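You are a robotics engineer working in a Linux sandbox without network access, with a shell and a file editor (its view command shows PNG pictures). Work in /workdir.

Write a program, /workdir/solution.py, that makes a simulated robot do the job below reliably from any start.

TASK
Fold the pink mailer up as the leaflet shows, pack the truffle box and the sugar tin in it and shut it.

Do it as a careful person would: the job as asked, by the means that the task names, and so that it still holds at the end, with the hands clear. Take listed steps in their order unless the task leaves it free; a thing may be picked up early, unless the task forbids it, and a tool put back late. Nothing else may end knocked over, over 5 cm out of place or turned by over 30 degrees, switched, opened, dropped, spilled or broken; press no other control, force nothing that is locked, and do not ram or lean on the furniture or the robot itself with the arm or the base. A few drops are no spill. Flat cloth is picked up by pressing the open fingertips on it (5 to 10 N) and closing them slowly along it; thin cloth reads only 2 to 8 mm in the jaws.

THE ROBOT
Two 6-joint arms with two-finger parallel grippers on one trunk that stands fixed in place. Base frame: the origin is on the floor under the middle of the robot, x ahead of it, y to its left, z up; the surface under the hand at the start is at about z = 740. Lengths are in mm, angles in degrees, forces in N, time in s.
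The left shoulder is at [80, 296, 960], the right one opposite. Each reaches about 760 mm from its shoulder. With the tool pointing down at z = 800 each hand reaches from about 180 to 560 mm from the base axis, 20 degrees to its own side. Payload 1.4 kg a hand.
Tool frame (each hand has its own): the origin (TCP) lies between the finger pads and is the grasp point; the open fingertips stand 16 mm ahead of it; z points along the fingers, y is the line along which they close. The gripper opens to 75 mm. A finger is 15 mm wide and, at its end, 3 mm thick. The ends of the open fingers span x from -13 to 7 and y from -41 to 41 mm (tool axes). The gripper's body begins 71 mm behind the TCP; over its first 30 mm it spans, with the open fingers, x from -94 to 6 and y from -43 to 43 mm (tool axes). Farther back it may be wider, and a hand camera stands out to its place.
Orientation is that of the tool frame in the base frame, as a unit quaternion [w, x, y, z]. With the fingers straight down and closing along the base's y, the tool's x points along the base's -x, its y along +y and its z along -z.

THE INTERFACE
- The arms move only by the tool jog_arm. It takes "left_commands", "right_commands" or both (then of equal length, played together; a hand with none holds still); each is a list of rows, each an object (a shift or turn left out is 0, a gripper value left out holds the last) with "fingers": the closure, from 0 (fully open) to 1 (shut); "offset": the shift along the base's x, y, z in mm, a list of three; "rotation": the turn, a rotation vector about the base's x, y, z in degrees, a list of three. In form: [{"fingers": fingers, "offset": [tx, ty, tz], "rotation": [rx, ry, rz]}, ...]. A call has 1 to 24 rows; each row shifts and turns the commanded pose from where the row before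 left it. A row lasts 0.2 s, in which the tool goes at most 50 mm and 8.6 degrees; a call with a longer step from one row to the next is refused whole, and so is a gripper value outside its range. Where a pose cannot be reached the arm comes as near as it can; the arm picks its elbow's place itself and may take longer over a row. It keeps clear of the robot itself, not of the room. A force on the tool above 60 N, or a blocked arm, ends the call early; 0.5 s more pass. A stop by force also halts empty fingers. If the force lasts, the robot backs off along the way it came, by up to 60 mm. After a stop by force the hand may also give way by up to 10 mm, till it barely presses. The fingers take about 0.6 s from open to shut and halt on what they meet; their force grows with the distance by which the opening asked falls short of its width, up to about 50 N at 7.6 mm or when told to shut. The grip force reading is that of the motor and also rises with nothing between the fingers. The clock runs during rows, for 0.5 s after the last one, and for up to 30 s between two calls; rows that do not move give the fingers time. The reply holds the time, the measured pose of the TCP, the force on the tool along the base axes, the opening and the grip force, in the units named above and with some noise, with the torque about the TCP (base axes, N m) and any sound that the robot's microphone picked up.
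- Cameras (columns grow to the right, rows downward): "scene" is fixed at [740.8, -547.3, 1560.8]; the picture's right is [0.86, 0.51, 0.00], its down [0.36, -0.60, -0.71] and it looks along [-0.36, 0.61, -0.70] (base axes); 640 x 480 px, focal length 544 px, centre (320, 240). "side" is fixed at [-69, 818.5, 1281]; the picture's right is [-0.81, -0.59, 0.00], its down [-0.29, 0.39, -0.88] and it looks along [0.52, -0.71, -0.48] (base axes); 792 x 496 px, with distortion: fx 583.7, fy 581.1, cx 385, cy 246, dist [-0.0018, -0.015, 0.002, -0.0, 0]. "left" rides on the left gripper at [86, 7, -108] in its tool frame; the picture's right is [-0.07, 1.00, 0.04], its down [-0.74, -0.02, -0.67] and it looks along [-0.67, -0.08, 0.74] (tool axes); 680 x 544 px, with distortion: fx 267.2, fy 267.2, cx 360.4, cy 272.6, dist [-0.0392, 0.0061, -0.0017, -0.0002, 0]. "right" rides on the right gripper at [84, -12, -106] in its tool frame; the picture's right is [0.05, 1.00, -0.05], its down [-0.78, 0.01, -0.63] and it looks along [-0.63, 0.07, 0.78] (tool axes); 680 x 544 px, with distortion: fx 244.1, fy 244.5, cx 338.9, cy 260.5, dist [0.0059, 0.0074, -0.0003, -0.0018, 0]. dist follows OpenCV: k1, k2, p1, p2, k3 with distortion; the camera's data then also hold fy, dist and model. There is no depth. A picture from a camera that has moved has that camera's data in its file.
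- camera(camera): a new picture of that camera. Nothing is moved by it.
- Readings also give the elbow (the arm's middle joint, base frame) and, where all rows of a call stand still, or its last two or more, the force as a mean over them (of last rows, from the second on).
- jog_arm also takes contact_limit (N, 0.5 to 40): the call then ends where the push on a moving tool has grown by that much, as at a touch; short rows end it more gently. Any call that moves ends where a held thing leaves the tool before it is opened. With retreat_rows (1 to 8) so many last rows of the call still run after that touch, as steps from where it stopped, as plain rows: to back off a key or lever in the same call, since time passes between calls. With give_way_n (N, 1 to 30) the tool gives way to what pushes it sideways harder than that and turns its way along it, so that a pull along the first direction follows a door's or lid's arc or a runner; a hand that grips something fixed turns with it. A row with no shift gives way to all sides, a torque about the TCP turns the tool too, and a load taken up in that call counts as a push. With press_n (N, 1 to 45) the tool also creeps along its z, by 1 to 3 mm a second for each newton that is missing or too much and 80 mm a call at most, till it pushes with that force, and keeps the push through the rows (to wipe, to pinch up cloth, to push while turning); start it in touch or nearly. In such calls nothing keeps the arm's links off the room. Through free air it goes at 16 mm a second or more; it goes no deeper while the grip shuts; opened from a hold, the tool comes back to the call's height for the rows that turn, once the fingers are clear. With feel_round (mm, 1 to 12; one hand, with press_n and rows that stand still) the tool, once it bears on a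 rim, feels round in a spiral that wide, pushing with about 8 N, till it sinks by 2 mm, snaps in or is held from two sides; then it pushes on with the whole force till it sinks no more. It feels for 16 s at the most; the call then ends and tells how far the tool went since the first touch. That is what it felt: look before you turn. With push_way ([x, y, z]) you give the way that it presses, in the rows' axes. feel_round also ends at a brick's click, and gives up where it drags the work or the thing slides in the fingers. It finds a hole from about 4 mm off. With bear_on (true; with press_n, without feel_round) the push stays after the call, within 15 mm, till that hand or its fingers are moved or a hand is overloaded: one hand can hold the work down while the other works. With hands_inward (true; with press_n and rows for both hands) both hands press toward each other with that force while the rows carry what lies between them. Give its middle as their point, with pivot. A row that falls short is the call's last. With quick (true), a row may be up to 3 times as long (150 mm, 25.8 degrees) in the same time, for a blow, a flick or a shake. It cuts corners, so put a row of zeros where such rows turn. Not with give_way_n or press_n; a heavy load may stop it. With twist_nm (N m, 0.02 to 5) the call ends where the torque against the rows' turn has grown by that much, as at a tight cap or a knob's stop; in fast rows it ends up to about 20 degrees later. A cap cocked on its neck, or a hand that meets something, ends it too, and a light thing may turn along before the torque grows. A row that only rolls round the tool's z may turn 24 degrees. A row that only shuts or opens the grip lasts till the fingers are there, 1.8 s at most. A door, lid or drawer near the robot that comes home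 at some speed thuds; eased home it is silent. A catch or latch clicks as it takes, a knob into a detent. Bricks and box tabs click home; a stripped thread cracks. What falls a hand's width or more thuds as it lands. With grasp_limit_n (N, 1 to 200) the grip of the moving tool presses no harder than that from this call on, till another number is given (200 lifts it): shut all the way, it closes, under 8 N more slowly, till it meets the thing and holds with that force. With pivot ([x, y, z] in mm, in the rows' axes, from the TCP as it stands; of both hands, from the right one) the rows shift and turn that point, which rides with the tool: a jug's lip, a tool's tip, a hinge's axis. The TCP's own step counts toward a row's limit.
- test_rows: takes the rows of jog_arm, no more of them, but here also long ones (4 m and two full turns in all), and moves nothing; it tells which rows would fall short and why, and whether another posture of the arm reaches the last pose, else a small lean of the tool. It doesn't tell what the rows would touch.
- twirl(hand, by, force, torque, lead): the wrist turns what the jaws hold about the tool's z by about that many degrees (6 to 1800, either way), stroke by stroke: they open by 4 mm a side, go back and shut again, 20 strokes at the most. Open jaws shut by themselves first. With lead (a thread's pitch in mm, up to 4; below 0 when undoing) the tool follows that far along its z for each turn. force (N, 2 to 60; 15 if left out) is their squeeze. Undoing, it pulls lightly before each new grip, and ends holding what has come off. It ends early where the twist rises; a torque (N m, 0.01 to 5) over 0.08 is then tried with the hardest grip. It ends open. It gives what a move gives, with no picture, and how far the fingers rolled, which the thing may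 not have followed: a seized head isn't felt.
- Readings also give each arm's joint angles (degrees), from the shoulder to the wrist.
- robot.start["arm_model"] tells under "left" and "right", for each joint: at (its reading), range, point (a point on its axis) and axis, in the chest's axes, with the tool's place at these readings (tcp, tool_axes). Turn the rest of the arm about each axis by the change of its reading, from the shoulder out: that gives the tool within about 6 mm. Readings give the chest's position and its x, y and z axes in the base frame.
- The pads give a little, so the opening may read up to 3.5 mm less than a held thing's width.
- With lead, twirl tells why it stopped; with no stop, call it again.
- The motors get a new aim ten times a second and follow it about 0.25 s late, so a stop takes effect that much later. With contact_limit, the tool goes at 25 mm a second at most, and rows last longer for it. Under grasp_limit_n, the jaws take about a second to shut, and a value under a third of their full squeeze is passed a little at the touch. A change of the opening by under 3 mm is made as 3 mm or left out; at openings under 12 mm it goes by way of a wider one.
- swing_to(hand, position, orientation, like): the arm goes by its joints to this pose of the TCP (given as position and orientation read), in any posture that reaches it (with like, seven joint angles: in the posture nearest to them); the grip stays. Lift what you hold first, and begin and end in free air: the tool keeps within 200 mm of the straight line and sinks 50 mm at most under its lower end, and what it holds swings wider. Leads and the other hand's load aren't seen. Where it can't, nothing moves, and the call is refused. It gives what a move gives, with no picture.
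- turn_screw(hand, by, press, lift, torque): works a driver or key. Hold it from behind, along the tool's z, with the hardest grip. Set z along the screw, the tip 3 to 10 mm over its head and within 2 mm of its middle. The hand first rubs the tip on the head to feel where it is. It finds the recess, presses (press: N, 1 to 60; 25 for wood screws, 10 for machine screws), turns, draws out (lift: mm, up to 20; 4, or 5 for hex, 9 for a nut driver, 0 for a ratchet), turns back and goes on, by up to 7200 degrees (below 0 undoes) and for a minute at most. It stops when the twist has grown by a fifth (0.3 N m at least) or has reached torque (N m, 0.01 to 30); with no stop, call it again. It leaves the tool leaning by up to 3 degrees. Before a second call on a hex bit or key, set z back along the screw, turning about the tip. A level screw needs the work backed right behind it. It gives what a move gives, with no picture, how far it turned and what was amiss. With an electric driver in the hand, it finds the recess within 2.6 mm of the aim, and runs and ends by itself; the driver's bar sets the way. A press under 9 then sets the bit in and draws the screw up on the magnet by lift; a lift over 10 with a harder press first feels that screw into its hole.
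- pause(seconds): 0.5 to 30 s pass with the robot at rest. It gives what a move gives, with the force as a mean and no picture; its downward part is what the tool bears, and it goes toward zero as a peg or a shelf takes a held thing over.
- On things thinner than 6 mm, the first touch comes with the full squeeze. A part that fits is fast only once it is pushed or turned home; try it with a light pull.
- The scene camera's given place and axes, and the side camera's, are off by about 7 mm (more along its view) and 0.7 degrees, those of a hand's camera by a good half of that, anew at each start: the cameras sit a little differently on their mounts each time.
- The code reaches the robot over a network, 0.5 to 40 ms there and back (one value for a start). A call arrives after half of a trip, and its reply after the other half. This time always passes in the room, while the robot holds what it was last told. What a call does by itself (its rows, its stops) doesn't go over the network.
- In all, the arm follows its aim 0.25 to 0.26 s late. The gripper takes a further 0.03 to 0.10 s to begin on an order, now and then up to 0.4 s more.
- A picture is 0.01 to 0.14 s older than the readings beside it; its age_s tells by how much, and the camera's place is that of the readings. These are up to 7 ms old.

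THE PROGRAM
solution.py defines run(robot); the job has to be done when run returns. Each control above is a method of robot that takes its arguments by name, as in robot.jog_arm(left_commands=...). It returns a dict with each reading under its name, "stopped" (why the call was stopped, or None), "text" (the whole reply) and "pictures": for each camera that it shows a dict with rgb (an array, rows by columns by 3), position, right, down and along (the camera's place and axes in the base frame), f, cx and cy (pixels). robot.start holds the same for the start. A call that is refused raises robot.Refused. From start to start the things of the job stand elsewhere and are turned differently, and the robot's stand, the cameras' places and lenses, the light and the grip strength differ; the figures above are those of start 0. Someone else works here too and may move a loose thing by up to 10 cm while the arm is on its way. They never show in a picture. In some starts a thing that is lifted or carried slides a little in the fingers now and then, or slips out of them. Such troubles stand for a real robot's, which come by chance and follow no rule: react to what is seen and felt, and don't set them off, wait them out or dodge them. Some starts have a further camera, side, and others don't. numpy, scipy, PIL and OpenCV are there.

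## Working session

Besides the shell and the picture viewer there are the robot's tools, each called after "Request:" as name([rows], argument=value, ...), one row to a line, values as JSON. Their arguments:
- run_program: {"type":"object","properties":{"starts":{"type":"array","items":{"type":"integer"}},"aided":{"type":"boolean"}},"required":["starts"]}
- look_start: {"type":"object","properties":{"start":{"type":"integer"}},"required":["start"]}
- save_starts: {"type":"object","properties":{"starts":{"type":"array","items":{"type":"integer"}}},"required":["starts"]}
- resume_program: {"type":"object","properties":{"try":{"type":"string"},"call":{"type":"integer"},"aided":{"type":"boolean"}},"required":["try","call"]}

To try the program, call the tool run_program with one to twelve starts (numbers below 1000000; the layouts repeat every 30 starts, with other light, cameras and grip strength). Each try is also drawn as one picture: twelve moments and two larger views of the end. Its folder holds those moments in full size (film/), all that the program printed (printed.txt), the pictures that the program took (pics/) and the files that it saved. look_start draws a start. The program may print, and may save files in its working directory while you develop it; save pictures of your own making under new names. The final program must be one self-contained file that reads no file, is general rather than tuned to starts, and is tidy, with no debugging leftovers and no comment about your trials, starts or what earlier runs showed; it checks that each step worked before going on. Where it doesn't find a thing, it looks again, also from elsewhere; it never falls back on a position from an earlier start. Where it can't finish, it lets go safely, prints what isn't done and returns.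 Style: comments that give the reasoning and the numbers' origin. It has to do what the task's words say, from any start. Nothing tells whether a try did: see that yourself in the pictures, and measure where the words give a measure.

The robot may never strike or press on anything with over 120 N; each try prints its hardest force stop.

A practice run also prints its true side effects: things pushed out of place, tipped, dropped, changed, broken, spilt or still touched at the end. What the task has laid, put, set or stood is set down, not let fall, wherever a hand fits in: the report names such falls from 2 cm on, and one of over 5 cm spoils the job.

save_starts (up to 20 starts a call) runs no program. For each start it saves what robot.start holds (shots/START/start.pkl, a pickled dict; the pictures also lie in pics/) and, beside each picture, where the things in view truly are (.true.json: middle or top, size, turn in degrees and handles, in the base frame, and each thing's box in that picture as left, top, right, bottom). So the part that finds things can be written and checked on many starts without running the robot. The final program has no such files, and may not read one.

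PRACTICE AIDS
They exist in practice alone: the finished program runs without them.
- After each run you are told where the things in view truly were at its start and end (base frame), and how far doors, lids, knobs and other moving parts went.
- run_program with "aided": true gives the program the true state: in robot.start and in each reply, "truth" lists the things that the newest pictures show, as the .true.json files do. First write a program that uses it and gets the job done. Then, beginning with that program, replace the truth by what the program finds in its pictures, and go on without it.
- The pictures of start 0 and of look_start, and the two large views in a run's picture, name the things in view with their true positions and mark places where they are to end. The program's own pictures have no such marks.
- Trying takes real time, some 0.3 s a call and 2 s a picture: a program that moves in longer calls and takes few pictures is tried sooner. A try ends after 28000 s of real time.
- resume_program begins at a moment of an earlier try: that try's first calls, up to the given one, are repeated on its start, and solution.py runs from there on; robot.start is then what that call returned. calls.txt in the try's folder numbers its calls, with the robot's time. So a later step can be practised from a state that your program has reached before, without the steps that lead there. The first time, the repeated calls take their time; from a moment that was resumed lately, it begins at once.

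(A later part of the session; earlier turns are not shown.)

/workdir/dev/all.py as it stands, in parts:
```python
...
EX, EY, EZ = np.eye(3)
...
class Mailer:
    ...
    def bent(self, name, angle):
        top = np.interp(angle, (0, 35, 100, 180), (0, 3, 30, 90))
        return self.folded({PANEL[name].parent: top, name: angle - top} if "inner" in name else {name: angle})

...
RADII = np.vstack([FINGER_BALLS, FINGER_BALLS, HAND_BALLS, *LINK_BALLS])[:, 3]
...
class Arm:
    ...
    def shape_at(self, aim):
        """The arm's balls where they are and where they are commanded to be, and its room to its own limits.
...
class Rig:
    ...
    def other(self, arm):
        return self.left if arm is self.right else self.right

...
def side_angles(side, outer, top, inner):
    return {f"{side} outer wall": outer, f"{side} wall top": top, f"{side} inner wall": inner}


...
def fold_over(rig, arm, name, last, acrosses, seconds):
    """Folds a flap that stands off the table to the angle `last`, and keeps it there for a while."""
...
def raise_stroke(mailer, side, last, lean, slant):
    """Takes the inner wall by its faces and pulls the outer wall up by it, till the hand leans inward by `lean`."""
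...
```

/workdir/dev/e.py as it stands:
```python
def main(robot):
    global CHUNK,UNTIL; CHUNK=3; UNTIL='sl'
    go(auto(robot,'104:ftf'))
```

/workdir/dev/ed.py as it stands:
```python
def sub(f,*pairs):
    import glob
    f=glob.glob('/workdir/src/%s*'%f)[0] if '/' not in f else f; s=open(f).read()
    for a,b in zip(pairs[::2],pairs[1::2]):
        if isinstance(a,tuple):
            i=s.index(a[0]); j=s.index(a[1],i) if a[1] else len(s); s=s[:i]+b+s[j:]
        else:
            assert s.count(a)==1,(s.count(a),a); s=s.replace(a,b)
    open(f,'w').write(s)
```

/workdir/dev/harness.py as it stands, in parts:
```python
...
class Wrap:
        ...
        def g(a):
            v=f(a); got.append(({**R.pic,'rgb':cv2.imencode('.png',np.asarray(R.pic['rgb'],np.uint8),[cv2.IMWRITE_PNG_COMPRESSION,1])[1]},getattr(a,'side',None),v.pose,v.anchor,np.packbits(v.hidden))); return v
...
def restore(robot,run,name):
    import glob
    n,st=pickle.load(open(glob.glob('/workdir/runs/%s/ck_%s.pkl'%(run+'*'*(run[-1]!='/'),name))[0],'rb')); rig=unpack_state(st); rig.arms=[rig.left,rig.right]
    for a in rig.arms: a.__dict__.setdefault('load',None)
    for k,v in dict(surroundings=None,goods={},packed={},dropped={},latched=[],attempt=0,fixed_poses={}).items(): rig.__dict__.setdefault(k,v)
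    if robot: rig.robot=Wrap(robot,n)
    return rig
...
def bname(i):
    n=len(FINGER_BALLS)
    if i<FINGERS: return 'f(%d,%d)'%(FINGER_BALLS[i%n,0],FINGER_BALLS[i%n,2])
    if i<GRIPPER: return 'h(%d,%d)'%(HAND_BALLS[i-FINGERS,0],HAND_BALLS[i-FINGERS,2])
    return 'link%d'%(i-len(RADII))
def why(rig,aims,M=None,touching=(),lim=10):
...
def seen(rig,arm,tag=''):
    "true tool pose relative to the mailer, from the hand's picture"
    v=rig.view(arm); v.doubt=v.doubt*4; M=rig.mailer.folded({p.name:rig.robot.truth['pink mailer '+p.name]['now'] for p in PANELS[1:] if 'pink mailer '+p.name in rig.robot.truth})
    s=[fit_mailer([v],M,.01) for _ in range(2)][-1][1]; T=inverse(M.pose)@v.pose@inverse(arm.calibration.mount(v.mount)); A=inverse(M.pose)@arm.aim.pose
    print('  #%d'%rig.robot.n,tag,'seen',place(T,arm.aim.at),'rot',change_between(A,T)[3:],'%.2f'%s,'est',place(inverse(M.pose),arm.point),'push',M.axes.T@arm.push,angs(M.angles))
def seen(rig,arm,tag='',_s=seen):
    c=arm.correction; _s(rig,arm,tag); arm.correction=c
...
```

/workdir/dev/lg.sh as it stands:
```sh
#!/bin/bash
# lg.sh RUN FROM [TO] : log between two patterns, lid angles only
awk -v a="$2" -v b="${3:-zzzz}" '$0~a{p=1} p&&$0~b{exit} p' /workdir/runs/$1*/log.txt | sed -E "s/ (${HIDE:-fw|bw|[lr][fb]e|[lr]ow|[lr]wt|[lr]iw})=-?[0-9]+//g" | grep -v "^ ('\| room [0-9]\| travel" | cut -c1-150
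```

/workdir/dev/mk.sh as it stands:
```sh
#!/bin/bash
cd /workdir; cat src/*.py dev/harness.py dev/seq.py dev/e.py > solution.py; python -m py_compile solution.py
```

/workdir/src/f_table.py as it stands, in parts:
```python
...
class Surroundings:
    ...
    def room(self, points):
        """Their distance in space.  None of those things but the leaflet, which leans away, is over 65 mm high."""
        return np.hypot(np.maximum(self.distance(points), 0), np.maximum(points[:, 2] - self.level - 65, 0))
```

```bash
cd /workdir/dev; cat > p.py <<'EOF'
from ed import sub
sub('i_','''    fold_over(rig, arm, "front wall", 152, [x * arm.sign for x in (26, 50)], 6)
''','''    """This bends both front ears backward alike, and the nearer one is the better seen."""
    fold_over(rig, arm, "front wall", 152, [x * arm.sign for x in (26, 50)], 6)
    rig.mailer = rig.mailer.bent(f"{rig.other(arm).side} front ear", rig.mailer.angles[f"{arm.side} front ear"])
''','''partial(floor_holds, columns=(70, 130)))''','''partial(floor_holds, columns=(70, 130)), [name])''')
EOF
python p.py; cat e_full.py; cp e_full.py e.py; ./mk.sh; cat ../src/j2_place.py
```

```text
def main(robot): go(Rig(Wrap(robot)))
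# ------------------------------------------------------------------------------------------------
# Bringing the mailer to where both hands can work on it.
# ------------------------------------------------------------------------------------------------

BEST_DISTANCE = 418  # Farther off the hands cannot stand upright; nearer, a hard push takes them to the robot's body.
BLANK_CENTRE = vec(0, 45, 0)


def contour(mailer):
    """Points along the card's edges, in the mailer's own frame."""
    return place(inverse(mailer.pose), [place(mailer.frames[i], point) for i, point in zip(OUTLINE[0][::3], OUTLINE[1][::3])])


def work_place(rig):
    """Square in front of the robot, as far as the things round it and the table's edge allow.  Flaps may hang
    over that edge, but a fingertip could not reach one that ends just short of it."""
    mailer, around, card = rig.mailer, rig.surroundings, contour(rig.mailer)
    ends = [(INNER_END * sign, 0, 0) for side, sign in SIDES.items() if f"{side} inner wall" in mailer.lying()]
    borne = [*PANEL["base"].corners, *([(0, -108, 0), (60, -108, 0)] if "front wall" in mailer.lying() else [])]

    def cost(x, y, turn):
        pose = pose_of(rot_z(turn - 90), (x, y, mailer.middle[2]))
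        lack = min(around.inside(place(pose, borne)).min(), around.distance(place(pose, card)).min() - 10, 0)
        awkward = sum(-10 < around.inside(place(pose, end)) < 16 for end in ends)
        return abs(x - BEST_DISTANCE) + 2 * abs(y) + 8 * abs(turn) - 20 * lack + 25 * awkward, pose

    return min(itertools.starmap(cost, itertools.product(range(330, 475, 4), range(-40, 41, 10), (0, -4, 4))),
               key=lambda entry: entry[0])[1]


def glide(first, last):
    """The poses through which the mailer slides from one to another, turning about its centre."""
    change = change_between(*(pose @ pose_of(np.eye(3), BLANK_CENTRE) for pose in (first, last)))
    count = 2 + int(max(norm(change[:3]) / 15, norm(change[3:]) / 5))
    return [motion(change * share, place(first, BLANK_CENTRE)) @ first for share in np.linspace(0, 1, count)]


def moves_to(rig, goal):
    return [pose @ inverse(rig.mailer.pose) for pose in glide(rig.mailer.pose, goal)]


def route_to(rig, goal):
    """Straight to the goal, or by way of a place to turn.  Gives the poses and the points that the card passes."""
    start, around, card = rig.mailer.pose, rig.surroundings, contour(rig.mailer)
    middle = (place(start, BLANK_CENTRE) + place(goal, BLANK_CENTRE)) / 2
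    routes = [[goal]] + [[*(pose_of(pose[:3, :3], middle + (x, y, 0) - pose[:3, :3] @ BLANK_CENTRE) for pose in (start, goal)), goal]
                         for x in range(-80, 41, 20) for y in range(-120, 121, 30)]
    wanted = min(10, *(around.distance(place(pose, card)).min() for pose in (start, goal)))

    def cost(route):
        poses = [pose for leg in zip([start, *route], route) for pose in glide(*leg)]
        swept = np.vstack([place(pose, card) for pose in poses])
        lack = min(around.distance(swept).min() - wanted, swept[:, 0].min() - 130, 0,
                   min(around.inside(place(pose, BLANK_CENTRE)) for pose in poses) - 70)
        in_way = sum(cdist(good.corners[:len(COMPASS):2], swept).min() < 15 for good in rig.goods.values())
        return len(poses) + 5 * len(route) - 20 * lack + 20 * in_way, route, swept

    return min(map(cost, routes), key=lambda entry: entry[0])[1:]


def is_at(rig, goal, slack=1):
    change = change_between(rig.mailer.pose, goal)
    return norm(change[:2]) < 7 * slack and abs(change[5]) < 1.8 * slack


def slide(rig, holds, moves):
    """Leads the holds through the mailer's moves.  The table's friction differs, so a hand that stays behind
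    pushes harder; it gives way by some 5 mm a newton."""
    paths = {arm: [hold.carried(move) for move in moves] for arm, hold in holds.items()}
    ways = {arm: [way / max(norm(way), 2) for way in np.gradient([aim.point for aim in path], axis=0)] for arm, path in paths.items()}
    pushes = dict.fromkeys(holds, 1)
    for part in [*np.array_split(range(len(moves)), 1 + (len(moves) > 4)), [-1], [-1]]:
        rig.follow({arm: [path[k].but(force=path[k].force + pushes[arm] * ways[arm][k]) for k in part]
                    for arm, path in paths.items()}, speed=15)
        lags = {arm: (path[part[-1]].point - arm.point) @ ways[arm][part[-1]] for arm, path in paths.items()}
        pushes = {arm: np.clip(pushes[arm] + 0.15 * lags[arm], 0, 6) for arm in holds}
        if part[-1] in (-1, len(moves) - 1) and max(lags.values()) < 4:
            break
    rig.mailer = rig.mailer.moved(moves[-1] @ rig.mailer.pose)


def opposite_ends(mailer):
    """Pairs of flaps that lie flat and end opposite each other, with the place along them, either way round."""
    pairs = [(f"left {part}", f"right {part}", across)
             for part, across in (("back ear", 87), ("front ear", -87), ("inner wall", 0), ("lid wing", 195))]
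    for *names, across in pairs + [("front wall", "tuck flap", across) for across in (-40, 40)]:
        if set(names) <= set(mailer.lying()):
            yield from ((names, across), (names[::-1], across))


def end_holds(rig, moves, names, across):
    """A hook behind each of two flaps, and through how many of the moves both hands can follow."""
    mailer, holds, half_way = rig.mailer, {}, moves[len(moves) // 2]

    def reach(arm, hold):
        for count, move in enumerate(moves):
            beside = [other.carried(move) for other in holds.values()]
            if rig.room(arm, hold.carried(move), *beside, mailer=mailer.moved(move @ mailer.pose)) < 4:
                return count
        return len(moves)

    for arm, panel in zip(rig.arms, map(PANEL.get, names)):
        hooks = [hook(mailer.moved(half_way @ mailer.pose), arm, panel, 5, pitch).carried(inverse(half_way)).but(
            point=mailer.point(*panel.spot(panel.length, across)), force=-3.5 * mailer.way(*panel.away) - 2 * EZ)
            for pitch in (12, 24, 36)]
        hold = max(hooks, key=partial(reach, arm))
        moves, holds[arm] = moves[:reach(arm, hold)], hold
    return holds, len(moves)


def drag_to(rig, goal, slack=1):
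    """Slides the flat card between both hands.  Fingertips on its top would not do: they grip it hardly better
    than the table does."""
    for _ in range(8):
        if is_at(rig, goal, slack):
            return
        poses = glide(rig.mailer.pose, goal)[:16]
        moves = [pose @ inverse(poses[0]) for pose in poses]

        def merit(option):
            """Over the table's edge a fingertip may catch on it."""
            points = vec(*(place(move, hold.point) for hold in option[0].values() for move in moves[:option[1] + 1]))
            return [10 * option[1] - 20 - 3 * (rig.surroundings.inside(points).min() < 16)]

        def behind(hold, up):
            return hold.slack(vec(*-2 * hold.force[:2], up))

        holds, count = choose((end_holds(rig, moves, *ends) for ends in opposite_ends(rig.mailer)), merit, 10 * len(moves) - 20)
        rig.bring({arm: behind(hold, 40) for arm, hold in holds.items()})
        look(rig, *rig.arms)
        if not is_at(rig, poses[0], 2.5):
            continue
        holds = {arm: hold.carried(rig.mailer.pose @ inverse(poses[0])) for arm, hold in holds.items()}
        moves = moves_to(rig, poses[count - 1])
        rig.follow({arm: [behind(hold, 6), behind(hold, -2), hold] for arm, hold in holds.items()}, speed=10, rest=1)
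        slide(rig, holds, moves)
        rig.follow({arm: [behind(hold.carried(moves[-1]), up) for up in (3, 50)] for arm, hold in holds.items()})
        look(rig, *rig.arms, shift=8)
        debug("drag", *(place(inverse(poses[0]), hold.point)[:2] for hold in holds.values()), len(moves), change_between(poses[count - 1], rig.mailer.pose)[[0, 1, 5]])


def lead_to(rig, goal, slack=1):
    """Slides the mailer by its upright front wall."""
    for _ in range(3):
        if is_at(rig, goal, slack):
            return
        mailer, moves = rig.mailer, moves_to(rig, goal)

        def room_of(option):
            arm, lean = option
            for state in (mailer, mailer.moved(goal)):
                yield from (rig.room(arm, aim, None, state, ["front wall"]) for aim, _ in plumb_stroke(state, arm.side, lean))

        arm, lean = choose(itertools.product(nearest_arms(rig, mailer.middle), (10, 20, 30, 40)), room_of)
        rig.park(rig.other(arm))
        rig.travel(arm, plumb_stroke(mailer, arm.side, lean)[0][0])
        look(rig, arm)
        (start, _), (astride, _), (grip, _) = plumb_stroke(rig.mailer, arm.side, lean)
        moves = moves_to(rig, goal)
        rig.move(arm, start, astride, grip, speed=15, rest=2)
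        slide(rig, {arm: grip}, moves)
        rig.move(arm, *(aim.carried(moves[-1]) for aim in (grip, astride, astride, start)))
        look(rig, arm, shift=8, creases=["front wall"])


def settle(rig):
    """Brings the mailer to its place if it is not there, after clearing the goods from its way and from
    that of the fingers."""
    goal = work_place(rig)
    route, swept = ([], place(rig.mailer.pose, contour(rig.mailer))) if is_at(rig, goal, 2) else route_to(rig, goal)
    ends = [(x * sign, y, 0) for side, sign in SIDES.items() if f"{side} outer wall" in rig.mailer.lying()
            for x in (240, 262) for y in range(-45, 46, 15)]
    taken = np.vstack([swept, *(place(goal, end) for end in ends)])
    if route: debug("route", [(p[:2, 3], round(heading(p[:, 0]))) for p in route])
    for name, good in list(rig.goods.items()):
        if cdist(good.corners, taken).min() < (15 if route else 6):
            set_aside(rig, name, taken)
    for pose in route:
        (lead_to if rig.mailer.angles["front wall"] > 70 else drag_to)(rig, pose, 1 if pose is goal else 2)
```

Request:
run_program(starts=[0,2,3,6], aided=true)

```text
start 0: the program ran to its end; ended at 650 s after 350 calls; force stops 0; side effects: none; picture: runs/108_start0/film.png
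truly, at the start (base frame, mm): pink mailer middle [398.0, 102.0, 742.0], turned -152.0 degrees; truffle box middle [396.0, 504.0, 751.0], turned -9.0 degrees; pink mailer inside top [399.0, 98.0, 743.0], turned -152.0 degrees; sugar tin middle [481.0, -221.0, 749.0], turned 160.0 degrees; pink mailer front wall middle [355.0, 183.0, 742.0], turned to 0.0 degrees (shut 90.0, open 0.0); pink mailer right front ear middle [252.0, 128.0, 742.0], turned to -0.0 degrees (shut 90.0, open 0.0); pink mailer left front ear middle [458.0, 237.0, 742.0], turned to -0.0 degrees (shut 90.0, open 0.0); battery middle [398.0, -325.0, 755.0], turned -138.0 degrees; battery middle [370.0, -294.0, 755.0], turned -138.0 degrees; battery rest middle [384.0, -310.0, 748.0], turned -138.0 degrees; pink mailer right outer wall middle [285.0, 43.0, 742.0], turned to -0.0 degrees (shut 90.0, open 0.0); pink mailer left outer wall middle [510.0, 161.0, 742.0], turned to -0.0 degrees (shut 90.0, open 0.0); pink mailer right wall top middle [253.0, 25.0, 742.0], turned to -0.0 degrees (shut 90.0, open 0.0); pink mailer left wall top middle [543.0, 178.0, 742.0], turned to 0.0 degrees (shut 90.0, open 0.0); pink mailer right inner wall middle [221.0, 9.0, 742.0], turned to -0.0 degrees (shut 90.0, open 0.0); pink mailer back wall middle [441.0, 20.0, 742.0], turned to -0.0 degrees (shut 90.0, open 0.0)
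truly, at the end (base frame, mm): pink mailer middle [397.0, -8.0, 742.0], turned -91.0 degrees; truffle box middle [396.0, 504.0, 751.0], turned -9.0 degrees; pink mailer inside top [401.0, -8.0, 743.0], turned -91.0 degrees; sugar tin middle [474.0, -369.0, 749.0], turned -141.0 degrees; battery middle [370.0, -294.0, 755.0], turned -138.0 degrees; battery middle [398.0, -325.0, 755.0], turned -138.0 degrees; battery rest middle [384.0, -310.0, 748.0], turned -138.0 degrees; pink mailer left inner wall middle [400.0, 135.0, 831.0], turned to 30.4 degrees (shut 90.0, open 0.0); pink mailer right inner wall middle [392.0, -203.0, 759.0], turned to 29.4 degrees (shut 90.0, open 0.0); pink mailer left wall top middle [400.0, 131.0, 796.0], turned to 5.0 degrees (shut 90.0, open 0.0); pink mailer right wall top middle [393.0, -172.0, 742.0], turned to 2.3 degrees (shut 90.0, open 0.0); white globe middle [555.0, -281.0, 766.0], turned 17.0 degrees; pink mailer left outer wall middle [400.0, 107.0, 767.0], turned to 49.8 degrees (shut 90.0, open 0.0); white globe middle [573.0, -340.0, 766.0], turned 17.0 degrees; pink mailer right outer wall middle [394.0, -135.0, 742.0], turned to 0.1 degrees (shut 90.0, open 0.0); pink mailer right front ear middle [363.0, -98.0, 773.0], turned to 88.2 degrees (shut 90.0, open 0.0)
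truly, parts that move: pink mailer front wall turns from 90 (shut) to 0 (open) degrees: 0 at the start, 0 to 160.8 on the way, 91.4 at the end; pink mailer right front ear turns from 90 (shut) to 0 (open) degrees: -0 at the start, -77.1 to 150.1 on the way, 88.2 at the end; pink mailer left front ear turns from 90 (shut) to 0 (open) degrees: -0 at the start, -77.1 to 149.2 on the way, 87.9 at the end; pink mailer right outer wall turns from 90 (shut) to 0 (open) degrees: -0 at the start, -0 to 0.5 on the way, 0.1 at the end; pink mailer left outer wall turns from 90 (shut) to 0 (open) degrees: -0 at the start, -0 to 90.4 on the way, 49.8 at the end; pink mailer right wall top turns from 90 (shut) to 0 (open) degrees: -0 at the start, -0 to 15.2 on the way, 2.3 at the end; pink mailer left wall top turns from 90 (shut) to 0 (open) degrees: 0 at the start, 0 to 16.5 on the way, 5 at the end; pink mailer right inner wall turns from 90 (shut) to 0 (open) degrees: -0 at the start, -0 to 55.7 on the way, 29.4 at the end
Could not raise the right outer wall: the hands find no room.
Could not raise the right outer wall: the hands find no room.
Could not raise the right outer wall: the hands find no room.
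Could not raise the right outer wall: the hands find no room.
Could not raise the right outer wall: the hands find no room.
Giving up: 5 attempts to raise the right outer wall have failed. Not done: raise the right outer wall, close the right side, close the left side, pack the truffle box, pack the sugar tin, fold the right lid wing, fold the left lid wing, fold the tuck flap, shut the lid.

start 2: the program ran to its end; ended at 657 s after 350 calls; force stops 0; side effects: none; picture: runs/108_start2/film.png
truly, at the start (base frame, mm): pink mailer middle [419.0, 180.0, 744.0], turned -77.0 degrees; truffle box middle [478.0, 496.0, 753.0], turned -2.0 degrees; pink mailer inside top [423.0, 181.0, 745.0], turned -77.0 degrees; sugar tin middle [639.0, -12.0, 752.0], turned 31.0 degrees; battery middle [407.0, -342.0, 757.0], turned -131.0 degrees; battery middle [437.0, -368.0, 757.0], turned -131.0 degrees; battery rest middle [422.0, -355.0, 750.0], turned -131.0 degrees; copper post middle [315.0, 537.0, 773.0], turned 53.0 degrees; copper post middle [307.0, 606.0, 773.0], turned 22.0 degrees; white globe middle [515.0, -338.0, 767.0], turned -54.0 degrees; copper post middle [304.0, 693.0, 773.0], turned 24.0 degrees; white globe middle [549.0, -386.0, 767.0], turned -54.0 degrees; white globe middle [562.0, -304.0, 767.0], turned -54.0 degrees; globe holder middle [556.0, -345.0, 748.0], turned -144.0 degrees; white globe middle [597.0, -352.0, 767.0], turned -54.0 degrees; pink mailer left inner wall middle [376.0, 375.0, 744.0], turned to -0.0 degrees (shut 90.0, open 0.0)
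truly, at the end (base frame, mm): pink mailer middle [425.0, 0.0, 744.0], turned -94.0 degrees; truffle box middle [478.0, 496.0, 753.0], turned -2.0 degrees; pink mailer inside top [429.0, 0.0, 746.0], turned -94.0 degrees; sugar tin middle [345.0, -420.0, 752.0], turned 31.0 degrees; battery middle [407.0, -342.0, 757.0], turned -131.0 degrees; battery middle [437.0, -368.0, 757.0], turned -131.0 degrees; battery rest middle [422.0, -355.0, 750.0], turned -131.0 degrees; pink mailer left inner wall middle [434.0, 142.0, 833.0], turned to 32.8 degrees (shut 90.0, open 0.0); pink mailer right inner wall middle [413.0, -194.0, 763.0], turned to 32.6 degrees (shut 90.0, open 0.0); white globe middle [515.0, -338.0, 767.0], turned -54.0 degrees; pink mailer left wall top middle [434.0, 139.0, 798.0], turned to 5.0 degrees (shut 90.0, open 0.0); copper post middle [315.0, 537.0, 773.0], turned 53.0 degrees; pink mailer right wall top middle [415.0, -163.0, 744.0], turned to 2.3 degrees (shut 90.0, open 0.0); white globe middle [549.0, -386.0, 767.0], turned -54.0 degrees; pink mailer left outer wall middle [432.0, 115.0, 770.0], turned to 49.5 degrees (shut 90.0, open 0.0); white globe middle [562.0, -304.0, 767.0], turned -54.0 degrees
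truly, parts that move: pink mailer left inner wall turns from 90 (shut) to 0 (open) degrees: -0 at the start, -0 to 59.5 on the way, 32.8 at the end; pink mailer left wall top turns from 90 (shut) to 0 (open) degrees: -0 at the start, -0 to 16.2 on the way, 5 at the end; pink mailer left outer wall turns from 90 (shut) to 0 (open) degrees: -0 at the start, -1.9 to 89.7 on the way, 49.5 at the end; pink mailer left front ear turns from 90 (shut) to 0 (open) degrees: -0 at the start, -76.5 to 149 on the way, 88.2 at the end; pink mailer left back ear turns from 90 (shut) to 0 (open) degrees: 0 at the start, 0 to 152.4 on the way, 89 at the end; pink mailer front wall turns from 90 (shut) to 0 (open) degrees: 0 at the start, 0 to 160.7 on the way, 92.1 at the end; pink mailer right outer wall turns from 90 (shut) to 0 (open) degrees: -0 at the start, -0 to 1.1 on the way, 0.1 at the end; pink mailer back wall turns from 90 (shut) to 0 (open) degrees: -0 at the start, -2.3 to -0 on the way, -0 at the end
Could not raise the right outer wall: the hands find no room.
Could not raise the right outer wall: the hands find no room.
Could not raise the right outer wall: the hands find no room.
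Could not raise the right outer wall: the hands find no room.
Could not raise the right outer wall: the hands find no room.
Giving up: 5 attempts to raise the right outer wall have failed. Not done: raise the right outer wall, close the right side, close the left side, pack the truffle box, pack the sugar tin, fold the right lid wing, fold the left lid wing, fold the tuck flap, shut the lid.

start 3: the program ran to its end; ended at 1098 s after 589 calls; force stops 0; side effects: none; picture: runs/108_start3/film.png
truly, at the start (base frame, mm): pink mailer middle [455.0, 85.0, 743.0], turned -62.0 degrees; truffle box middle [474.0, 414.0, 752.0], turned -176.0 degrees; pink mailer inside top [458.0, 87.0, 745.0], turned -62.0 degrees; sugar tin middle [438.0, -318.0, 751.0], turned -164.0 degrees; copper post middle [371.0, 535.0, 773.0], turned -6.0 degrees; copper post middle [407.0, 597.0, 773.0], turned -18.0 degrees; copper post middle [370.0, 703.0, 773.0], turned 40.0 degrees; battery middle [381.0, -460.0, 757.0], turned -59.0 degrees; copper post middle [442.0, 698.0, 773.0], turned 29.0 degrees; battery middle [417.0, -438.0, 757.0], turned -59.0 degrees; battery rest middle [399.0, -449.0, 749.0], turned -59.0 degrees; white globe middle [576.0, -421.0, 768.0], turned 48.0 degrees; napkin holder middle [600.0, 590.0, 757.0], turned -117.0 degrees; pink mailer left inner wall middle [360.0, 262.0, 743.0], turned to -0.0 degrees (shut 90.0, open 0.0); white globe middle [617.0, -375.0, 768.0], turned 48.0 degrees; white globe middle [622.0, -462.0, 768.0], turned 48.0 degrees
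truly, at the end (base frame, mm): pink mailer middle [385.0, 17.0, 743.0], turned -100.0 degrees; truffle box middle [412.0, 12.0, 755.0], turned 77.0 degrees; pink mailer inside top [389.0, 16.0, 745.0], turned -100.0 degrees; sugar tin middle [355.0, 6.0, 754.0], turned -173.0 degrees; battery middle [417.0, -438.0, 757.0], turned -59.0 degrees; battery middle [381.0, -460.0, 757.0], turned -59.0 degrees; battery rest middle [399.0, -449.0, 749.0], turned -59.0 degrees; copper post middle [371.0, 535.0, 773.0], turned -6.0 degrees; pink mailer left lid wing middle [420.0, 92.0, 861.0], turned to 93.7 degrees (shut 90.0, open 0.0); pink mailer right lid wing middle [393.0, -66.0, 861.0], turned to 94.6 degrees (shut 90.0, open 0.0); pink mailer left wall top middle [401.0, 106.0, 810.0], turned to 94.1 degrees (shut 90.0, open 0.0); pink mailer left front ear middle [369.0, 111.0, 775.0], turned to 89.5 degrees (shut 90.0, open 0.0); pink mailer right wall top middle [370.0, -72.0, 810.0], turned to 91.7 degrees (shut 90.0, open 0.0); pink mailer left outer wall middle [401.0, 109.0, 777.0], turned to 89.6 degrees (shut 90.0, open 0.0); pink mailer left inner wall middle [400.0, 102.0, 777.0], turned to 85.3 degrees (shut 90.0, open 0.0); pink mailer right outer wall middle [369.0, -75.0, 777.0], turned to 89.6 degrees (shut 90.0, open 0.0)
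truly, parts that move: pink mailer left inner wall turns from 90 (shut) to 0 (open) degrees: -0 at the start, -0 to 123 on the way, 85.3 at the end; pink mailer left wall top turns from 90 (shut) to 0 (open) degrees: -0 at the start, -0 to 95 on the way, 94.1 at the end; pink mailer left outer wall turns from 90 (shut) to 0 (open) degrees: -0 at the start, -0 to 90.5 on the way, 89.6 at the end; pink mailer left back ear turns from 90 (shut) to 0 (open) degrees: 0 at the start, 0 to 156.1 on the way, 89.5 at the end; pink mailer left front ear turns from 90 (shut) to 0 (open) degrees: -0 at the start, -77.3 to 150.2 on the way, 89.5 at the end; pink mailer left lid wing turns from 90 (shut) to 0 (open) degrees: 0 at the start, 0 to 158.5 on the way, 93.7 at the end; pink mailer back wall turns from 90 (shut) to 0 (open) degrees: -0 at the start, -0.1 to 92.3 on the way, 90.3 at the end; pink mailer front wall turns from 90 (shut) to 0 (open) degrees: 0 at the start, 0 to 160.9 on the way, 90.1 at the end
not done: fold the tuck flap l=-2 tf=52
not done: shut the lid l=33 tf=104
Could not shut the lid: the mailer is not as it was expected.
Could not shut the lid: the hands find no room.
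Could not shut the lid: the hands find no room.
Could not shut the lid: the hands find no room.
Giving up: 5 attempts to shut the lid have failed. Not done: shut the lid.

start 6: the program ran to its end; ended at 1097 s after 587 calls; force stops 4, the hardest at 87 N; side effects: none; picture: runs/108_start6/film.png
truly, at the start (base frame, mm): pink mailer middle [387.0, -35.0, 743.0], turned -115.0 degrees; truffle box middle [341.0, 320.0, 754.0], turned 141.0 degrees; pink mailer inside top [390.0, -36.0, 745.0], turned -115.0 degrees; sugar tin middle [535.0, -316.0, 751.0], turned 58.0 degrees; pink mailer left front ear middle [353.0, 109.0, 743.0], turned to -0.0 degrees (shut 90.0, open 0.0); battery middle [340.0, -465.0, 756.0], turned -82.0 degrees; battery middle [379.0, -459.0, 756.0], turned -82.0 degrees; pink mailer front wall middle [303.0, 4.0, 743.0], turned to 0.0 degrees (shut 90.0, open 0.0); battery rest middle [359.0, -462.0, 749.0], turned -82.0 degrees; pink mailer left outer wall middle [440.0, 81.0, 743.0], turned to -0.0 degrees (shut 90.0, open 0.0); white globe middle [448.0, -458.0, 767.0], turned -1.0 degrees; pink mailer left wall top middle [455.0, 114.0, 743.0], turned to -0.0 degrees (shut 90.0, open 0.0); pink mailer left inner wall middle [470.0, 147.0, 743.0], turned to -0.0 degrees (shut 90.0, open 0.0); white globe middle [449.0, -400.0, 767.0], turned -1.0 degrees; marquee heart middle [419.0, -692.0, 755.0], turned -64.0 degrees; white globe middle [507.0, -459.0, 767.0], turned -1.0 degrees
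truly, at the end (base frame, mm): pink mailer middle [416.0, -13.0, 743.0], turned -90.0 degrees; truffle box middle [411.0, 319.0, 754.0], turned 140.0 degrees; pink mailer inside top [420.0, -13.0, 745.0], turned -90.0 degrees; sugar tin middle [535.0, -316.0, 751.0], turned 58.0 degrees; copper post middle [233.0, 451.0, 773.0], turned -33.0 degrees; white globe middle [449.0, -400.0, 767.0], turned -1.0 degrees; battery middle [340.0, -465.0, 756.0], turned -82.0 degrees; battery middle [379.0, -459.0, 756.0], turned -82.0 degrees; battery rest middle [359.0, -462.0, 749.0], turned -82.0 degrees; white globe middle [448.0, -458.0, 767.0], turned -1.0 degrees; white globe middle [508.0, -400.0, 767.0], turned -1.0 degrees; globe holder middle [478.0, -429.0, 747.0], turned -91.0 degrees; pink mailer left wall top middle [416.0, 122.0, 799.0], turned to 52.7 degrees (shut 90.0, open 0.0); pink mailer right lid wing middle [484.0, -120.0, 868.0], turned to 0.5 degrees (shut 90.0, open 0.0); white globe middle [507.0, -459.0, 767.0], turned -1.0 degrees; pink mailer right wall top middle [416.0, -103.0, 811.0], turned to 82.7 degrees (shut 90.0, open 0.0)
truly, parts that move: pink mailer left front ear turns from 90 (shut) to 0 (open) degrees: -0 at the start, -72.5 to 149.9 on the way, 88.2 at the end; pink mailer front wall turns from 90 (shut) to 0 (open) degrees: 0 at the start, 0 to 159.4 on the way, 88.1 at the end; pink mailer left outer wall turns from 90 (shut) to 0 (open) degrees: -0 at the start, -0.4 to 90.5 on the way, 51.3 at the end; pink mailer left wall top turns from 90 (shut) to 0 (open) degrees: -0 at the start, -0 to 97.5 on the way, 52.7 at the end; pink mailer left inner wall turns from 90 (shut) to 0 (open) degrees: -0 at the start, -18.5 to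 84 on the way, 41.5 at the end; pink mailer right inner wall turns from 90 (shut) to 0 (open) degrees: 0 at the start, 0 to 133.9 on the way, 96.7 at the end; pink mailer right wall top turns from 90 (shut) to 0 (open) degrees: 0 at the start, 0 to 94.6 on the way, 82.7 at the end; pink mailer right back ear turns from 90 (shut) to 0 (open) degrees: 0 at the start, 0 to 152.5 on the way, 89.5 at the end
Could not close the left side: a move ended early: stopped in row 10 (left hand): the force on the tool passed its limit at 62 N (the readings are from after the stop); the commanded pose is now the measured one.
Could not close the left side: a move ended early: stopped in row 13 (left hand): the force on the tool passed its limit at 87 N (the readings are from after the stop); the commanded pose is now the measured one.
Could not close the left side: a move ended early: stopped in row 10 (left hand): the force on the tool passed its limit at 60 N (the readings are from after the stop); the commanded pose is now the measured one.
Could not close the left side: the tabs of the left wall did not click.
Could not close the left side: a move ended early: stopped in row 10 (left hand): the force on the tool passed its limit at 60 N (the readings are from after the stop); the commanded pose is now the measured one.
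Giving up: 5 attempts to close the left side have failed. Not done: close the left side, pack the truffle box, pack the sugar tin, fold the right lid wing, fold the left lid wing, fold the tuck flap, shut the lid.
```

```bash
cd /workdir/dev; for s in 0 2; do HIDE='fw|bw|[lr][fb]e' awk '/== raise the right outer wall 0/{p=1} p&&/== raise the right outer wall 1/{exit} p' ../runs/108_start$s/log.txt | cut -c1-170; done; echo; ./lg.sh 108_start3 "== fold the right lid wing" "== shut the lid 3"
```

```text
== raise the right outer wall 0
 room -inf set_up
TROUBLE the hands find no room run do_job act raise_side set_up choose
 #277 TRUE [397, -8, 742] -91 fw=91 lfe=88 lbe=89 low=50 lwt=5 liw=30 rfe=88 rbe=91 rwt=2 riw=29
#290 look lr 0.93 [389.7 -1.7] -90.2 row=-0(-0) riw=32(+1)
== raise the right outer wall 0
 room -inf set_up
TROUBLE the hands find no room run do_job act raise_side set_up choose
 #277 TRUE [425, 0, 744] -94 fw=92 lfe=88 lbe=89 low=50 lwt=5 liw=33 rfe=88 rbe=86 rwt=2 riw=33
#290 look lr 0.95 [427.6 5.7] -92.3 row=-1(-1) riw=36(+1)

== fold the right lid wing 0
#413 look rl 0.66 [423.2 -0.9] -90.9
 #414 hold l [-48.8 -57.5 47.2] err [-0.8 1.5 -0.8] push [0.2 -0.2 -15.4] w 2.6
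 #416 r [125. 60.6 124.6] err [1. 0.1 -1.4] push [-0.1 -0.1 0.1] w 2.2
 #416 l [-48.5 -57.4 47.4] err [-0.5 1.6 -0.6] push [0.1 -0.2 -15.3] w 2.6
 #418 TRUE [418, 8, 743] -89
 #419 r [82.9 15.3 126.3] err [-0.6 -3.3 -0.8] push [0.3 0.9 -0.1] w 2.2
 #421 TRUE [418, 8, 743] -89 rlw=87
 #423 r [39.2 47.4 131.2] err [-0.1 4. 4.8] push [-0.6 0.9 0.2] w 24.2
 #424 r [39.7 47.7 131.3] err [0.4 4.3 4.8] push [-0.6 0.6 0.5] w 24.2
 #425 r [39.7 47.7 131.3] err [0.4 4.3 4.8] push [-0.6 0.6 0.5] w 24.2
 #427 TRUE [418, 9, 743] -89 l=-5 rlw=160
#432 look rl 0.81 [423.9 0.1] -90.3 l=-3(-1) rlw=96(+1)
 #433 TRUE [418, 8, 743] -89 l=-1 llw=1 rlw=95
== fold the left lid wing 0
#438 look lr 0.64 [422.8 1.5] -90.0
 #439 hold r [47.1 -57.7 50.5] err [-0.9 1.3 2.5] push [-0.6 0.2 -16.2] w 2.6
 #441 l [-123.9 61.8 125.6] err [0.1 -0.1 -0.3] push [-0.3 -0.3 0.3] w 2.2
 #441 r [46.9 -57.6 50.7] err [-1.1 1.4 2.7] push [-0.6 0.2 -16.3] w 2.6
 #443 TRUE [418, 8, 743] -89 llw=1 rlw=95
 #444 l [-80.9 17.3 127.8] err [2.6 -2.7 -0.2] push [-0.3 1.2 -1.2] w 2.2
 #446 TRUE [418, 8, 743] -89 l=-2 llw=87
 #448 l [-38. 47. 130.7] err [1.2 2.3 3.9] push [0.6 1.7 -0.3] w 24.2
 #449 l [-38.1 46.9 130.8] err [1.2 2.2 4. ] push [0.6 1.7 -0.5] w 24.2
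 #450 l [-38.1 46.9 130.8] err [1.2 2.2 4. ] push [0.6 1.7 -0.5] w 24.2
 #452 TRUE [419, 8, 743] -90 l=-5 llw=158 rlw=95
#457 look lr 0.68 [424.4 -0.3] -90.9 l=-3(-2) llw=95(+1)
 #458 TRUE [419, 8, 743] -90 l=-1 llw=94 rlw=95
== fold the tuck flap 0
#465 look rl 0.65 [423.7 -0.9] -91.1
 #466 hold l [-48.9 -55.2 49.8] err [-0.9 3.8 1.8] push [1.1 0. -16.9] w 2.6
 #468 r [18.9 67. 223.6] err [-1.1 -0.6 0. ] push [0.3 -0. 0.4] w 2.0
 #468 l [-48.5 -55.9 49.9] err [-0.5 3.1 1.9] push [0.9 0.1 -16.5] w 2.6
 #470 TRUE [420, 8, 743] -90 l=-1 llw=94 rlw=95
 #471 r [21.6 20.7 192.5] err [1.6 -4.1 -0.1] push [-4.9 7. -2.1] w 2.2
 #473 TRUE [420, 8, 743] -90 l=1 tf=75 llw=94 rlw=95
 #475 r [21.5 19.3 172.6] err [1.5 -2.5 6. ] push [-3.3 6.2 -4.6] w 24.9
 #476 r [29.5 12.3 132.9] err [9.5 -9.5 -33.8] push [-2.1 5.6 -4.8] w 24.4
 #477 r [29.5 12.3 132.9] err [9.5 -9.5 -33.8] push [-2.1 5.6 -4.8] w 24.4
 #479 TRUE [420, 8, 743] -90 l=-1 rlw=95
#484 look rl 0.75 [426. -1.] -90.8 l=-2(-1) tf=52(+0)
 #485 TRUE [420, 8, 743] -90 l=-1 tf=52 llw=94 rlw=95
== fold the tuck flap 1
#489 look rl 0.70 [425. -2.] -91.1
 #490 hold l [-46. -57.8 49.2] err [2. 1.2 1.2] push [-0.6 -0.1 -14.1] w 2.6
 #492 r [20.4 29.1 208.3] err [0.4 -2.6 -0.7] push [-1.1 1.6 -1.1] w 2.2
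 #492 l [-46. -57.4 49.3] err [2. 1.6 1.3] push [-0.6 -0.2 -14. ] w 2.6
 #494 TRUE [419, 8, 743] -89 l=-1 tf=52 llw=94 rlw=95
 #495 r [20.3 20.4 191.4] err [0.3 -2.5 -0.7] push [-2.2 3.5 -1.1] w 2.0
 #497 TRUE [419, 8, 743] -89 l=-1 tf=78 llw=94 rlw=95
 #499 r [22.9 18.6 163.4] err [2.9 -1.7 -2.6] push [-1.9 3.8 -3.3] w 24.2
 #500 r [22.8 18.8 161.3] err [2.8 -1.5 -4.8] push [-0.5 2.7 -3.8] w 24.2
 #501 r [22.8 18.8 161.3] err [2.8 -1.5 -4.8] push [-0.5 2.7 -3.8] w 24.2
 #503 TRUE [419, 8, 743] -89 l=3 tf=126 llw=94 rlw=95
#508 look rl 0.74 [424.9 -0.9] -90.7 l=-1(-1) tf=74(+2)
 #509 TRUE [419, 8, 743] -89 tf=72 llw=94 rlw=95
== shut the lid 0
#514 look rl 0.88 [423.3 -0.5] -90.7
 #515 hold l [-86. -20.8 71.7] err [4.5 1.2 3.2] push [-1.1 0.1 -17.5] w 43.6
 #517 r [7. 22.9 103.1] err [-3. 38.5 35.7] push [-3.8 -0.1 -13.4] w 69.7
 #518 TRUE [409, 7, 743] -95 l=32 tf=133 llw=96 rlw=95
 #520 r [6.8 23.2 102.7] err [-3.2 38.8 35.3] push [-3.7 0.2 -20.6] w 70.2
 #521 TRUE [409, 7, 743] -95 l=33 tf=132 llw=96 rlw=95
#526 look rl 0.73 [405. 2.7] -99.9 l=33(+2) tf=104(-2)
 #527 TRUE [397, 9, 743] -99 l=31 tf=106 llw=94 rlw=95
== shut the lid 1
TROUBLE the mailer is not as it was expected do_job act close_lid set_up look look
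#531 look rl 0.00 [405. 2.7] -99.9
 #532 TRUE [385, 17, 743] -100 l=13 tf=78 llw=94 rlw=95
#546 look lr 0.89 [390.8 9.6] -101.4 l=13(+0) tf=76(+1)
route [(array([418., 0.]), -90)]
 room -8 lead_to
TROUBLE the hands find no room go run do_job settle lead_to choose
#559 look lr 0.89 [390.6 9.7] -101.4 l=13(+1) tf=76(+0)
route [(array([418., 0.]), -90)]
 room -8 lead_to
TROUBLE the hands find no room go run do_job settle lead_to choose
#572 look lr 0.90 [390.5 9.6] -101.4 l=13(+1) tf=76(+0)
route [(array([418., 0.]), -90)]
 room -8 lead_to
TROUBLE the hands find no room go run do_job settle lead_to choose
#585 look lr 0.89 [390.8 9.4] -101.4 l=13(+1) tf=76(+0)
TROUBLE 5 attempts to shut the lid have failed <module> run main go run do_job
```

```bash
cd /workdir/dev; HIDE='[lr][fb]e|[lr]lw|tf' ./lg.sh 108_start6 "== close the right side" "== close the left side 2"
```

```text
== close the right side 0
#317 look lr 0.86 [362.5 -3.8] -90.6
 #318 hold r [20.9 13.2 0.7] err [0.9 1.2 -0.8] push [0. -0.4 -24.8] w 70.0
 #328 l [-94.2 61.4 56.5] err [-4.2 4.1 -2.9] push [0.1 2.7 -4.5] w 1.9
 #329 TRUE [399, 3, 743] -91 fw=92 bw=28 low=47 lwt=4 liw=28
 #330 l [-91.1 21.5 53. ] err [-1.1 5. 11.5] push [1.6 3.6 -18.4] w 2.1
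 #331 TRUE [399, 3, 743] -90 fw=92 bw=72 low=47 lwt=4 liw=28
 #333 l [-92.8 23.8 53.4] err [-1.7 -1.5 -2.1] push [0. -0.5 -6.2] w 2.1
 #334 TRUE [399, 3, 743] -90 fw=92 bw=69 low=47 lwt=4 liw=28
#338 look r 0.74 [405.4 1.5] -90.4 bw=69(+0)
back wall 68.76739080842829
 #339 TRUE [399, 3, 743] -90 fw=92 bw=69 low=47 lwt=4 liw=28 row=47 rwt=4 riw=27
#342 look r 0.65 [404. 3.8] -91.5 bw=88(+1)
back wall 87.72890667357377
 #343 TRUE [399, 3, 744] -90 1 fw=92 bw=86 low=47 lwt=4 liw=28 row=47 rwt=4 riw=27
#348 look r 0.65 [403.5 1.3] -90.3
 #350 r [80. 23.6 48.5] err [-6.2 17.6 29.7] push [-3.6 7.5 -17.7] w 12.2
 #351 TRUE [399, 4, 744] -90 low=45 lwt=4 liw=28 row=90 rwt=29 riw=134
 #354 TRUE [400, 5, 743] -89 low=39 lwt=4 liw=28 row=90 rwt=47 riw=128
stopped in row 9 (right hand): the held thing left the tool; the commanded pose is now the measured one [0.5, -0.6, -0.5] [-0.7, 0.6, 1.7]
 #357 r [63.6 -26.4 68.1] err [-5.7 11.6 -0.4] push [-2.2 3.2 -41.4] w 13.9
 #358 TRUE [402, 6, 743] -88 bw=86 low=39 lwt=4 liw=28 row=90 rwt=65 riw=113
 #359 r [81.8 -26.6 67.9] err [-5.2 11.4 -0.6] push [-2.3 2.3 -42.9] w 14.2
 #360 TRUE [402, 6, 743] -88 bw=86 low=39 lwt=4 liw=28 row=90 rwt=70 riw=110
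 #363 TRUE [401, 5, 743] -88 bw=86 low=39 lwt=4 liw=28 row=90 rwt=69 riw=111
 #365 heard: click, click
 #365 r [63.5 -28.8 64.9] err [-2.3 9.2 -3.6] push [-3.1 6.1 -45.9] w 14.7
 #366 TRUE [401, 5, 743] -88 bw=86 low=39 lwt=4 liw=28 row=90 rwt=95 riw=86
#372 look rl 0.63 [405.7 6. ] -88.4 l=-6(+0)
 #373 TRUE [401, 5, 743] -89 fw=91 low=39 lwt=4 liw=28 row=90 rwt=93 riw=86
== close the left side 0
#377 look lr 0.61 [402.8 8.6] -88.7
 #378 hold r [98. -34.3 68.9] err [3.2 -0.3 -3.1] push [-0.7 -0.1 -11.5] w 8.8
 #380 l [-62.3 17.2 36.3] err [23.8 11.2 17.4] push [-2.4 1.8 -5.7] w 19.2
 #381 TRUE [401, -3, 743] -88 bw=86 low=89 lwt=94 liw=70 row=90 rwt=92 riw=88
 #384 TRUE [404, -3, 743] -89 bw=86 low=89 lwt=92 liw=72 row=90 rwt=92 riw=88
stopped in row 10 (left hand): the force on the tool passed its limit at 62 N (the readings are from after the stop); the commanded pose is now the me
TROUBLE a move ended early: stopped in row 10 (left hand): the force on the tool passed its limit at 62 N (the readings are from after the stop); the 
 #387 TRUE [409, -6, 744] -90 bw=86 low=90 lwt=82 liw=83 row=90 rwt=92 riw=88
#400 look lr 0.89 [409.5 1. ] -88.4 fw=91(-0) bw=90(+0) low=50(+0) liw=100(+3)
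== close the left side 1
#405 look lr 0.71 [409.1 -2.3] -88.1
 #406 hold r [91.9 -30.2 74.3] err [-2.9 3.8 2.3] push [-0.1 0.1 -12.9] w 8.8
 #407 l [-70.6 26.1 34.8] err [15.6 20.1 16. ] push [-0.6 -0.8 -3.2] w 0.0
 #408 TRUE [414, -6, 743] -92 bw=86 low=27 lwt=68 liw=60 row=90 rwt=90 riw=90
 #411 TRUE [413, -6, 743] -92 fw=91 bw=86 low=27 lwt=50 liw=43 row=90 rwt=90 riw=90
stopped in row 13 (left hand): the force on the tool passed its limit at 87 N (the readings are from after the stop); the commanded pose is now the me
TROUBLE a move ended early: stopped in row 13 (left hand): the force on the tool passed its limit at 87 N (the readings are from after the stop); the 
 #414 TRUE [417, -4, 745] -92 1 fw=90 bw=86 low=4 lwt=50 liw=43 row=90 rwt=90 riw=90
#427 look lr 0.85 [417.2 -2.6] -90.6 fw=90(-1) bw=90(+0) low=5(+0) liw=92(+24)
== raise the left outer wall 1
#432 look lr 0.64 [416.1 -4.5] -90.0
 #433 hold r [16.3 13.5 4.6] err [-3.7 1.5 3.1] push [-0.2 1. -17.5] w 39.9
#445 look lr 0.72 [417.2 -3.1] -90.8 low=49(+0) liw=41(+5)
 #446 TRUE [412, -3, 743] -91 fw=88 bw=86 lwt=40 liw=-4 row=90 rwt=89 riw=90
```

```bash
cd /workdir/dev; cat use.py; cat ../src/f_table.py | sed -n '/^class Surroundings/,$p'; cat > t1.py <<'EOF'
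from use import *
for s in (0,2):
    rig=restore(None,'108_start%d/'%s,'rlow'); arm=rig.right
    for lean,slant in ((25,10),(25,32)):
        print(s,lean,slant); st=raise_stroke(rig.mailer,'right',88,lean,slant)
        for aim,state in st[:5]:
            c=arm.shape_at(aim)[0]; r=rig.surroundings.room(c)-RADII-5
            print('  %.0f sur %.0f %s %s'%(rig.room(arm,aim,None,state,list(side_angles('right',0,0,0))),r.min(),bname(r.argmin()),c[r.argmin()]-rig.table*EZ),[round((cdist(c,g.corners).min(1)-RADII).min()) for g in rig.goods.values()],why(rig,{arm:aim},state,list(side_angles('right',0,0,0))))
EOF
python t1.py
```

```text
import glob,pickle,json,sys,time
exec(compile(''.join(open(f).read() for f in sorted(glob.glob('/workdir/src/*.py'))),'/workdir/dev/all.py','exec'))
open('/workdir/dev/all.py','w').write(''.join(open(f).read() for f in sorted(glob.glob('/workdir/src/*.py'))))
np.set_printoptions(precision=1,suppress=True,linewidth=200)
def things(s):
    T={}
    for f in sorted(glob.glob(f'/workdir/shots/{s}/pics/*.true.json')):
        for t in json.load(open(f))['things']: T[t['name']]=t
    return T
def start(s): return pickle.load(open(f'/workdir/shots/{s}/start.pkl','rb'))
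def load(f):
    p=json.load(open(f.replace('.png','.json'))); p['rgb']=cv2.imread(f)[...,::-1].copy(); return p
def sheet(ims,cols,out='/workdir/dev/m.png'):
    h=max(i.shape[0] for i in ims); w=max(i.shape[1] for i in ims); S=np.zeros((h*-(-len(ims)//cols),w*cols,3),np.uint8)
    for k,i in enumerate(ims): S[k//cols*h:,k%cols*w:][:i.shape[0],:i.shape[1]]=i if i.ndim==3 else i[...,None]
    cv2.imwrite(out,S[...,::-1])
exec(open('/workdir/dev/harness.py').read())
exec(open('/workdir/dev/seq.py').read())
class Surroundings:
    """The table's front edge and the things that stand on it, other than the mailer and the goods.  Only what
    lies in the table's plane comes out in the same place when all views are projected on it."""

    def __init__(self, views, mailer, goods):
        self.level = mailer.middle[2] - HALF_CARD
        points = map_points(self.level)
        bare = mailer.distance(points.reshape(-1, 3)).reshape(MAP_SHAPE) > 10
        layers = []
        for view in views:
            hidden, pixels = view.hidden.copy(), view.pixels(points)
            for good in goods:
                cv2.fillConvexPoly(hidden, cv2.convexHull(view.pixels(1.4 * good.corners - 0.4 * good.middle).astype(int)), 1)
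            rgb = np.dstack([sample(channel, pixels) for channel in np.moveaxis(view.rgb, -1, 0)])
            rgb[(sample(hidden, pixels, 1) > 0.5) | ~bare] = np.nan
            layers.append([np.ptp(rgb, axis=-1) / rgb.max(-1), *np.gradient(np.log(rgb[..., 1]))])
        colourful, *slopes = np.ma.median(np.ma.masked_invalid(layers), 0).filled(0)

        things = cv2.morphologyEx((colourful > 0.25).astype(np.uint8), cv2.MORPH_OPEN, disc(1))
        self.edge, self.inward = self.front_edge(points, np.dstack(slopes) * (cv2.dilate(things, disc(2)) == 0)[..., None])
        things = cv2.dilate(things * (self.inside(points) > 8), disc(1))
        # The leaflet's white foot shows only as a long edge that comes near its coloured drawings.
        edges = (np.hypot(*slopes) > 0.05) & (self.inside(points) > 250)
        _, labels, sizes, _ = cv2.connectedComponentsWithStats(cv2.dilate(edges.astype(np.uint8), disc(1)))
        near = np.unique(labels[edges & (cv2.dilate(things, disc(20)) > 0)])
        things |= edges & np.isin(labels, near[sizes[near, cv2.CC_STAT_WIDTH] * MAP_CELL > 150])
        for good in goods:
            things[cdist(points.reshape(-1, 3), good.corners).min(1).reshape(MAP_SHAPE) < 22] = 0
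        self.clear = cv2.distanceTransform(1 - things, cv2.DIST_L2, 5) * MAP_CELL

    @staticmethod
    def front_edge(points, slopes):
        """The straight line across the robot's front along which brightness changes most."""
        best = (-1, None, None)
        for angle in steps(-36, 36, 0.4):
            inward = vec(cos(angle), sin(angle), 0)
            across = np.abs(slopes @ inward[:2]) - np.abs(slopes @ vec(-inward[1], inward[0]))
            votes, lines = np.histogram(points @ inward / inward[0], 90, (100, 460), weights=np.clip(across, -0.02, 0.02))
            best = max(best, (votes.max(), lines[votes.argmax() + 1] * inward[0], inward), key=lambda entry: entry[0])
        return best[1:]

    def inside(self, points):
        """How far points lie behind the table's front edge."""
        return points @ self.inward - self.edge

    def distance(self, points):
        """How far points are from the nearest thing, seen from above."""
        return sample(self.clear, ((points[..., :2] - MAP_CORNER) / MAP_CELL)[..., ::-1], 100) - MAP_CELL / 2

    def room(self, points):
        """Their distance in space.  None of those things but the leaflet, which leans away, is over 65 mm high."""
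        return np.hypot(np.maximum(self.distance(points), 0), np.maximum(points[:, 2] - self.level - 65, 0))


0 25 10
  -16 sur -16 f(-4,-48) [ 376.9 -303.4   61.4] [714, 40] 
  -18 sur -18 h(-34,-68) [ 410.4 -294.7   48.5] [680, 33] 
  -18 sur -18 h(-34,-68) [ 410.4 -294.7   48.5] [687, 33] 
  -17 sur -17 h(-6,-68) [ 382.4 -284.9   65.6] [684, 53] 
  2 sur 2 h(-6,-68) [ 382.4 -277.4   84.7] [680, 74] 
0 25 32
  -18 sur -18 h(-25,-68) [ 346.1 -320.    65.1] [709, 65] 
  -20 sur -20 f(-82,-58) [ 421.  -307.3   62.7] [678, 49] 
  -18 sur -18 h(-82,-68) [ 415.7 -317.1   63.1] [685, 50] 
  -18 sur -18 h(-15,-68) [ 359.4 -282.1   63.3] [683, 70] 
  -4 sur -4 h(-6,-68) [ 351.4 -271.2   78.6] [679, 91] 
2 25 10
  -8 sur -8 h(-15,-68) [ 410.8 -314.7   74.9] [705, 93] 
  -1 sur -1 h(-25,-68) [ 428.3 -284.7   52.9] [673, 109] 
  -1 sur -1 h(-25,-68) [ 428.3 -284.7   52.9] [680, 109] 
  7 sur 7 h(-25,-68) [ 428.6 -278.4   72.7] [677, 126] 
  24 sur 24 h(-25,-68) [ 428.9 -270.1   91.8] [673, 140] 
2 25 32
  -3 sur -3 f(-62,-48) [ 414.5 -308.3   78.8] [699, 88] 
  -15 sur -15 h(-63,-68) [ 426.3 -299.5   63.6] [671, 94] 
  -15 sur -15 h(-63,-68) [ 426.3 -299.5   63.6] [679, 94] 
  4 sur 4 h(-63,-68) [ 426.6 -292.    84.9] [676, 121] 
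  26 sur 26 h(-53,-68) [ 419.1 -278.7  101.5] [672, 137] 
```

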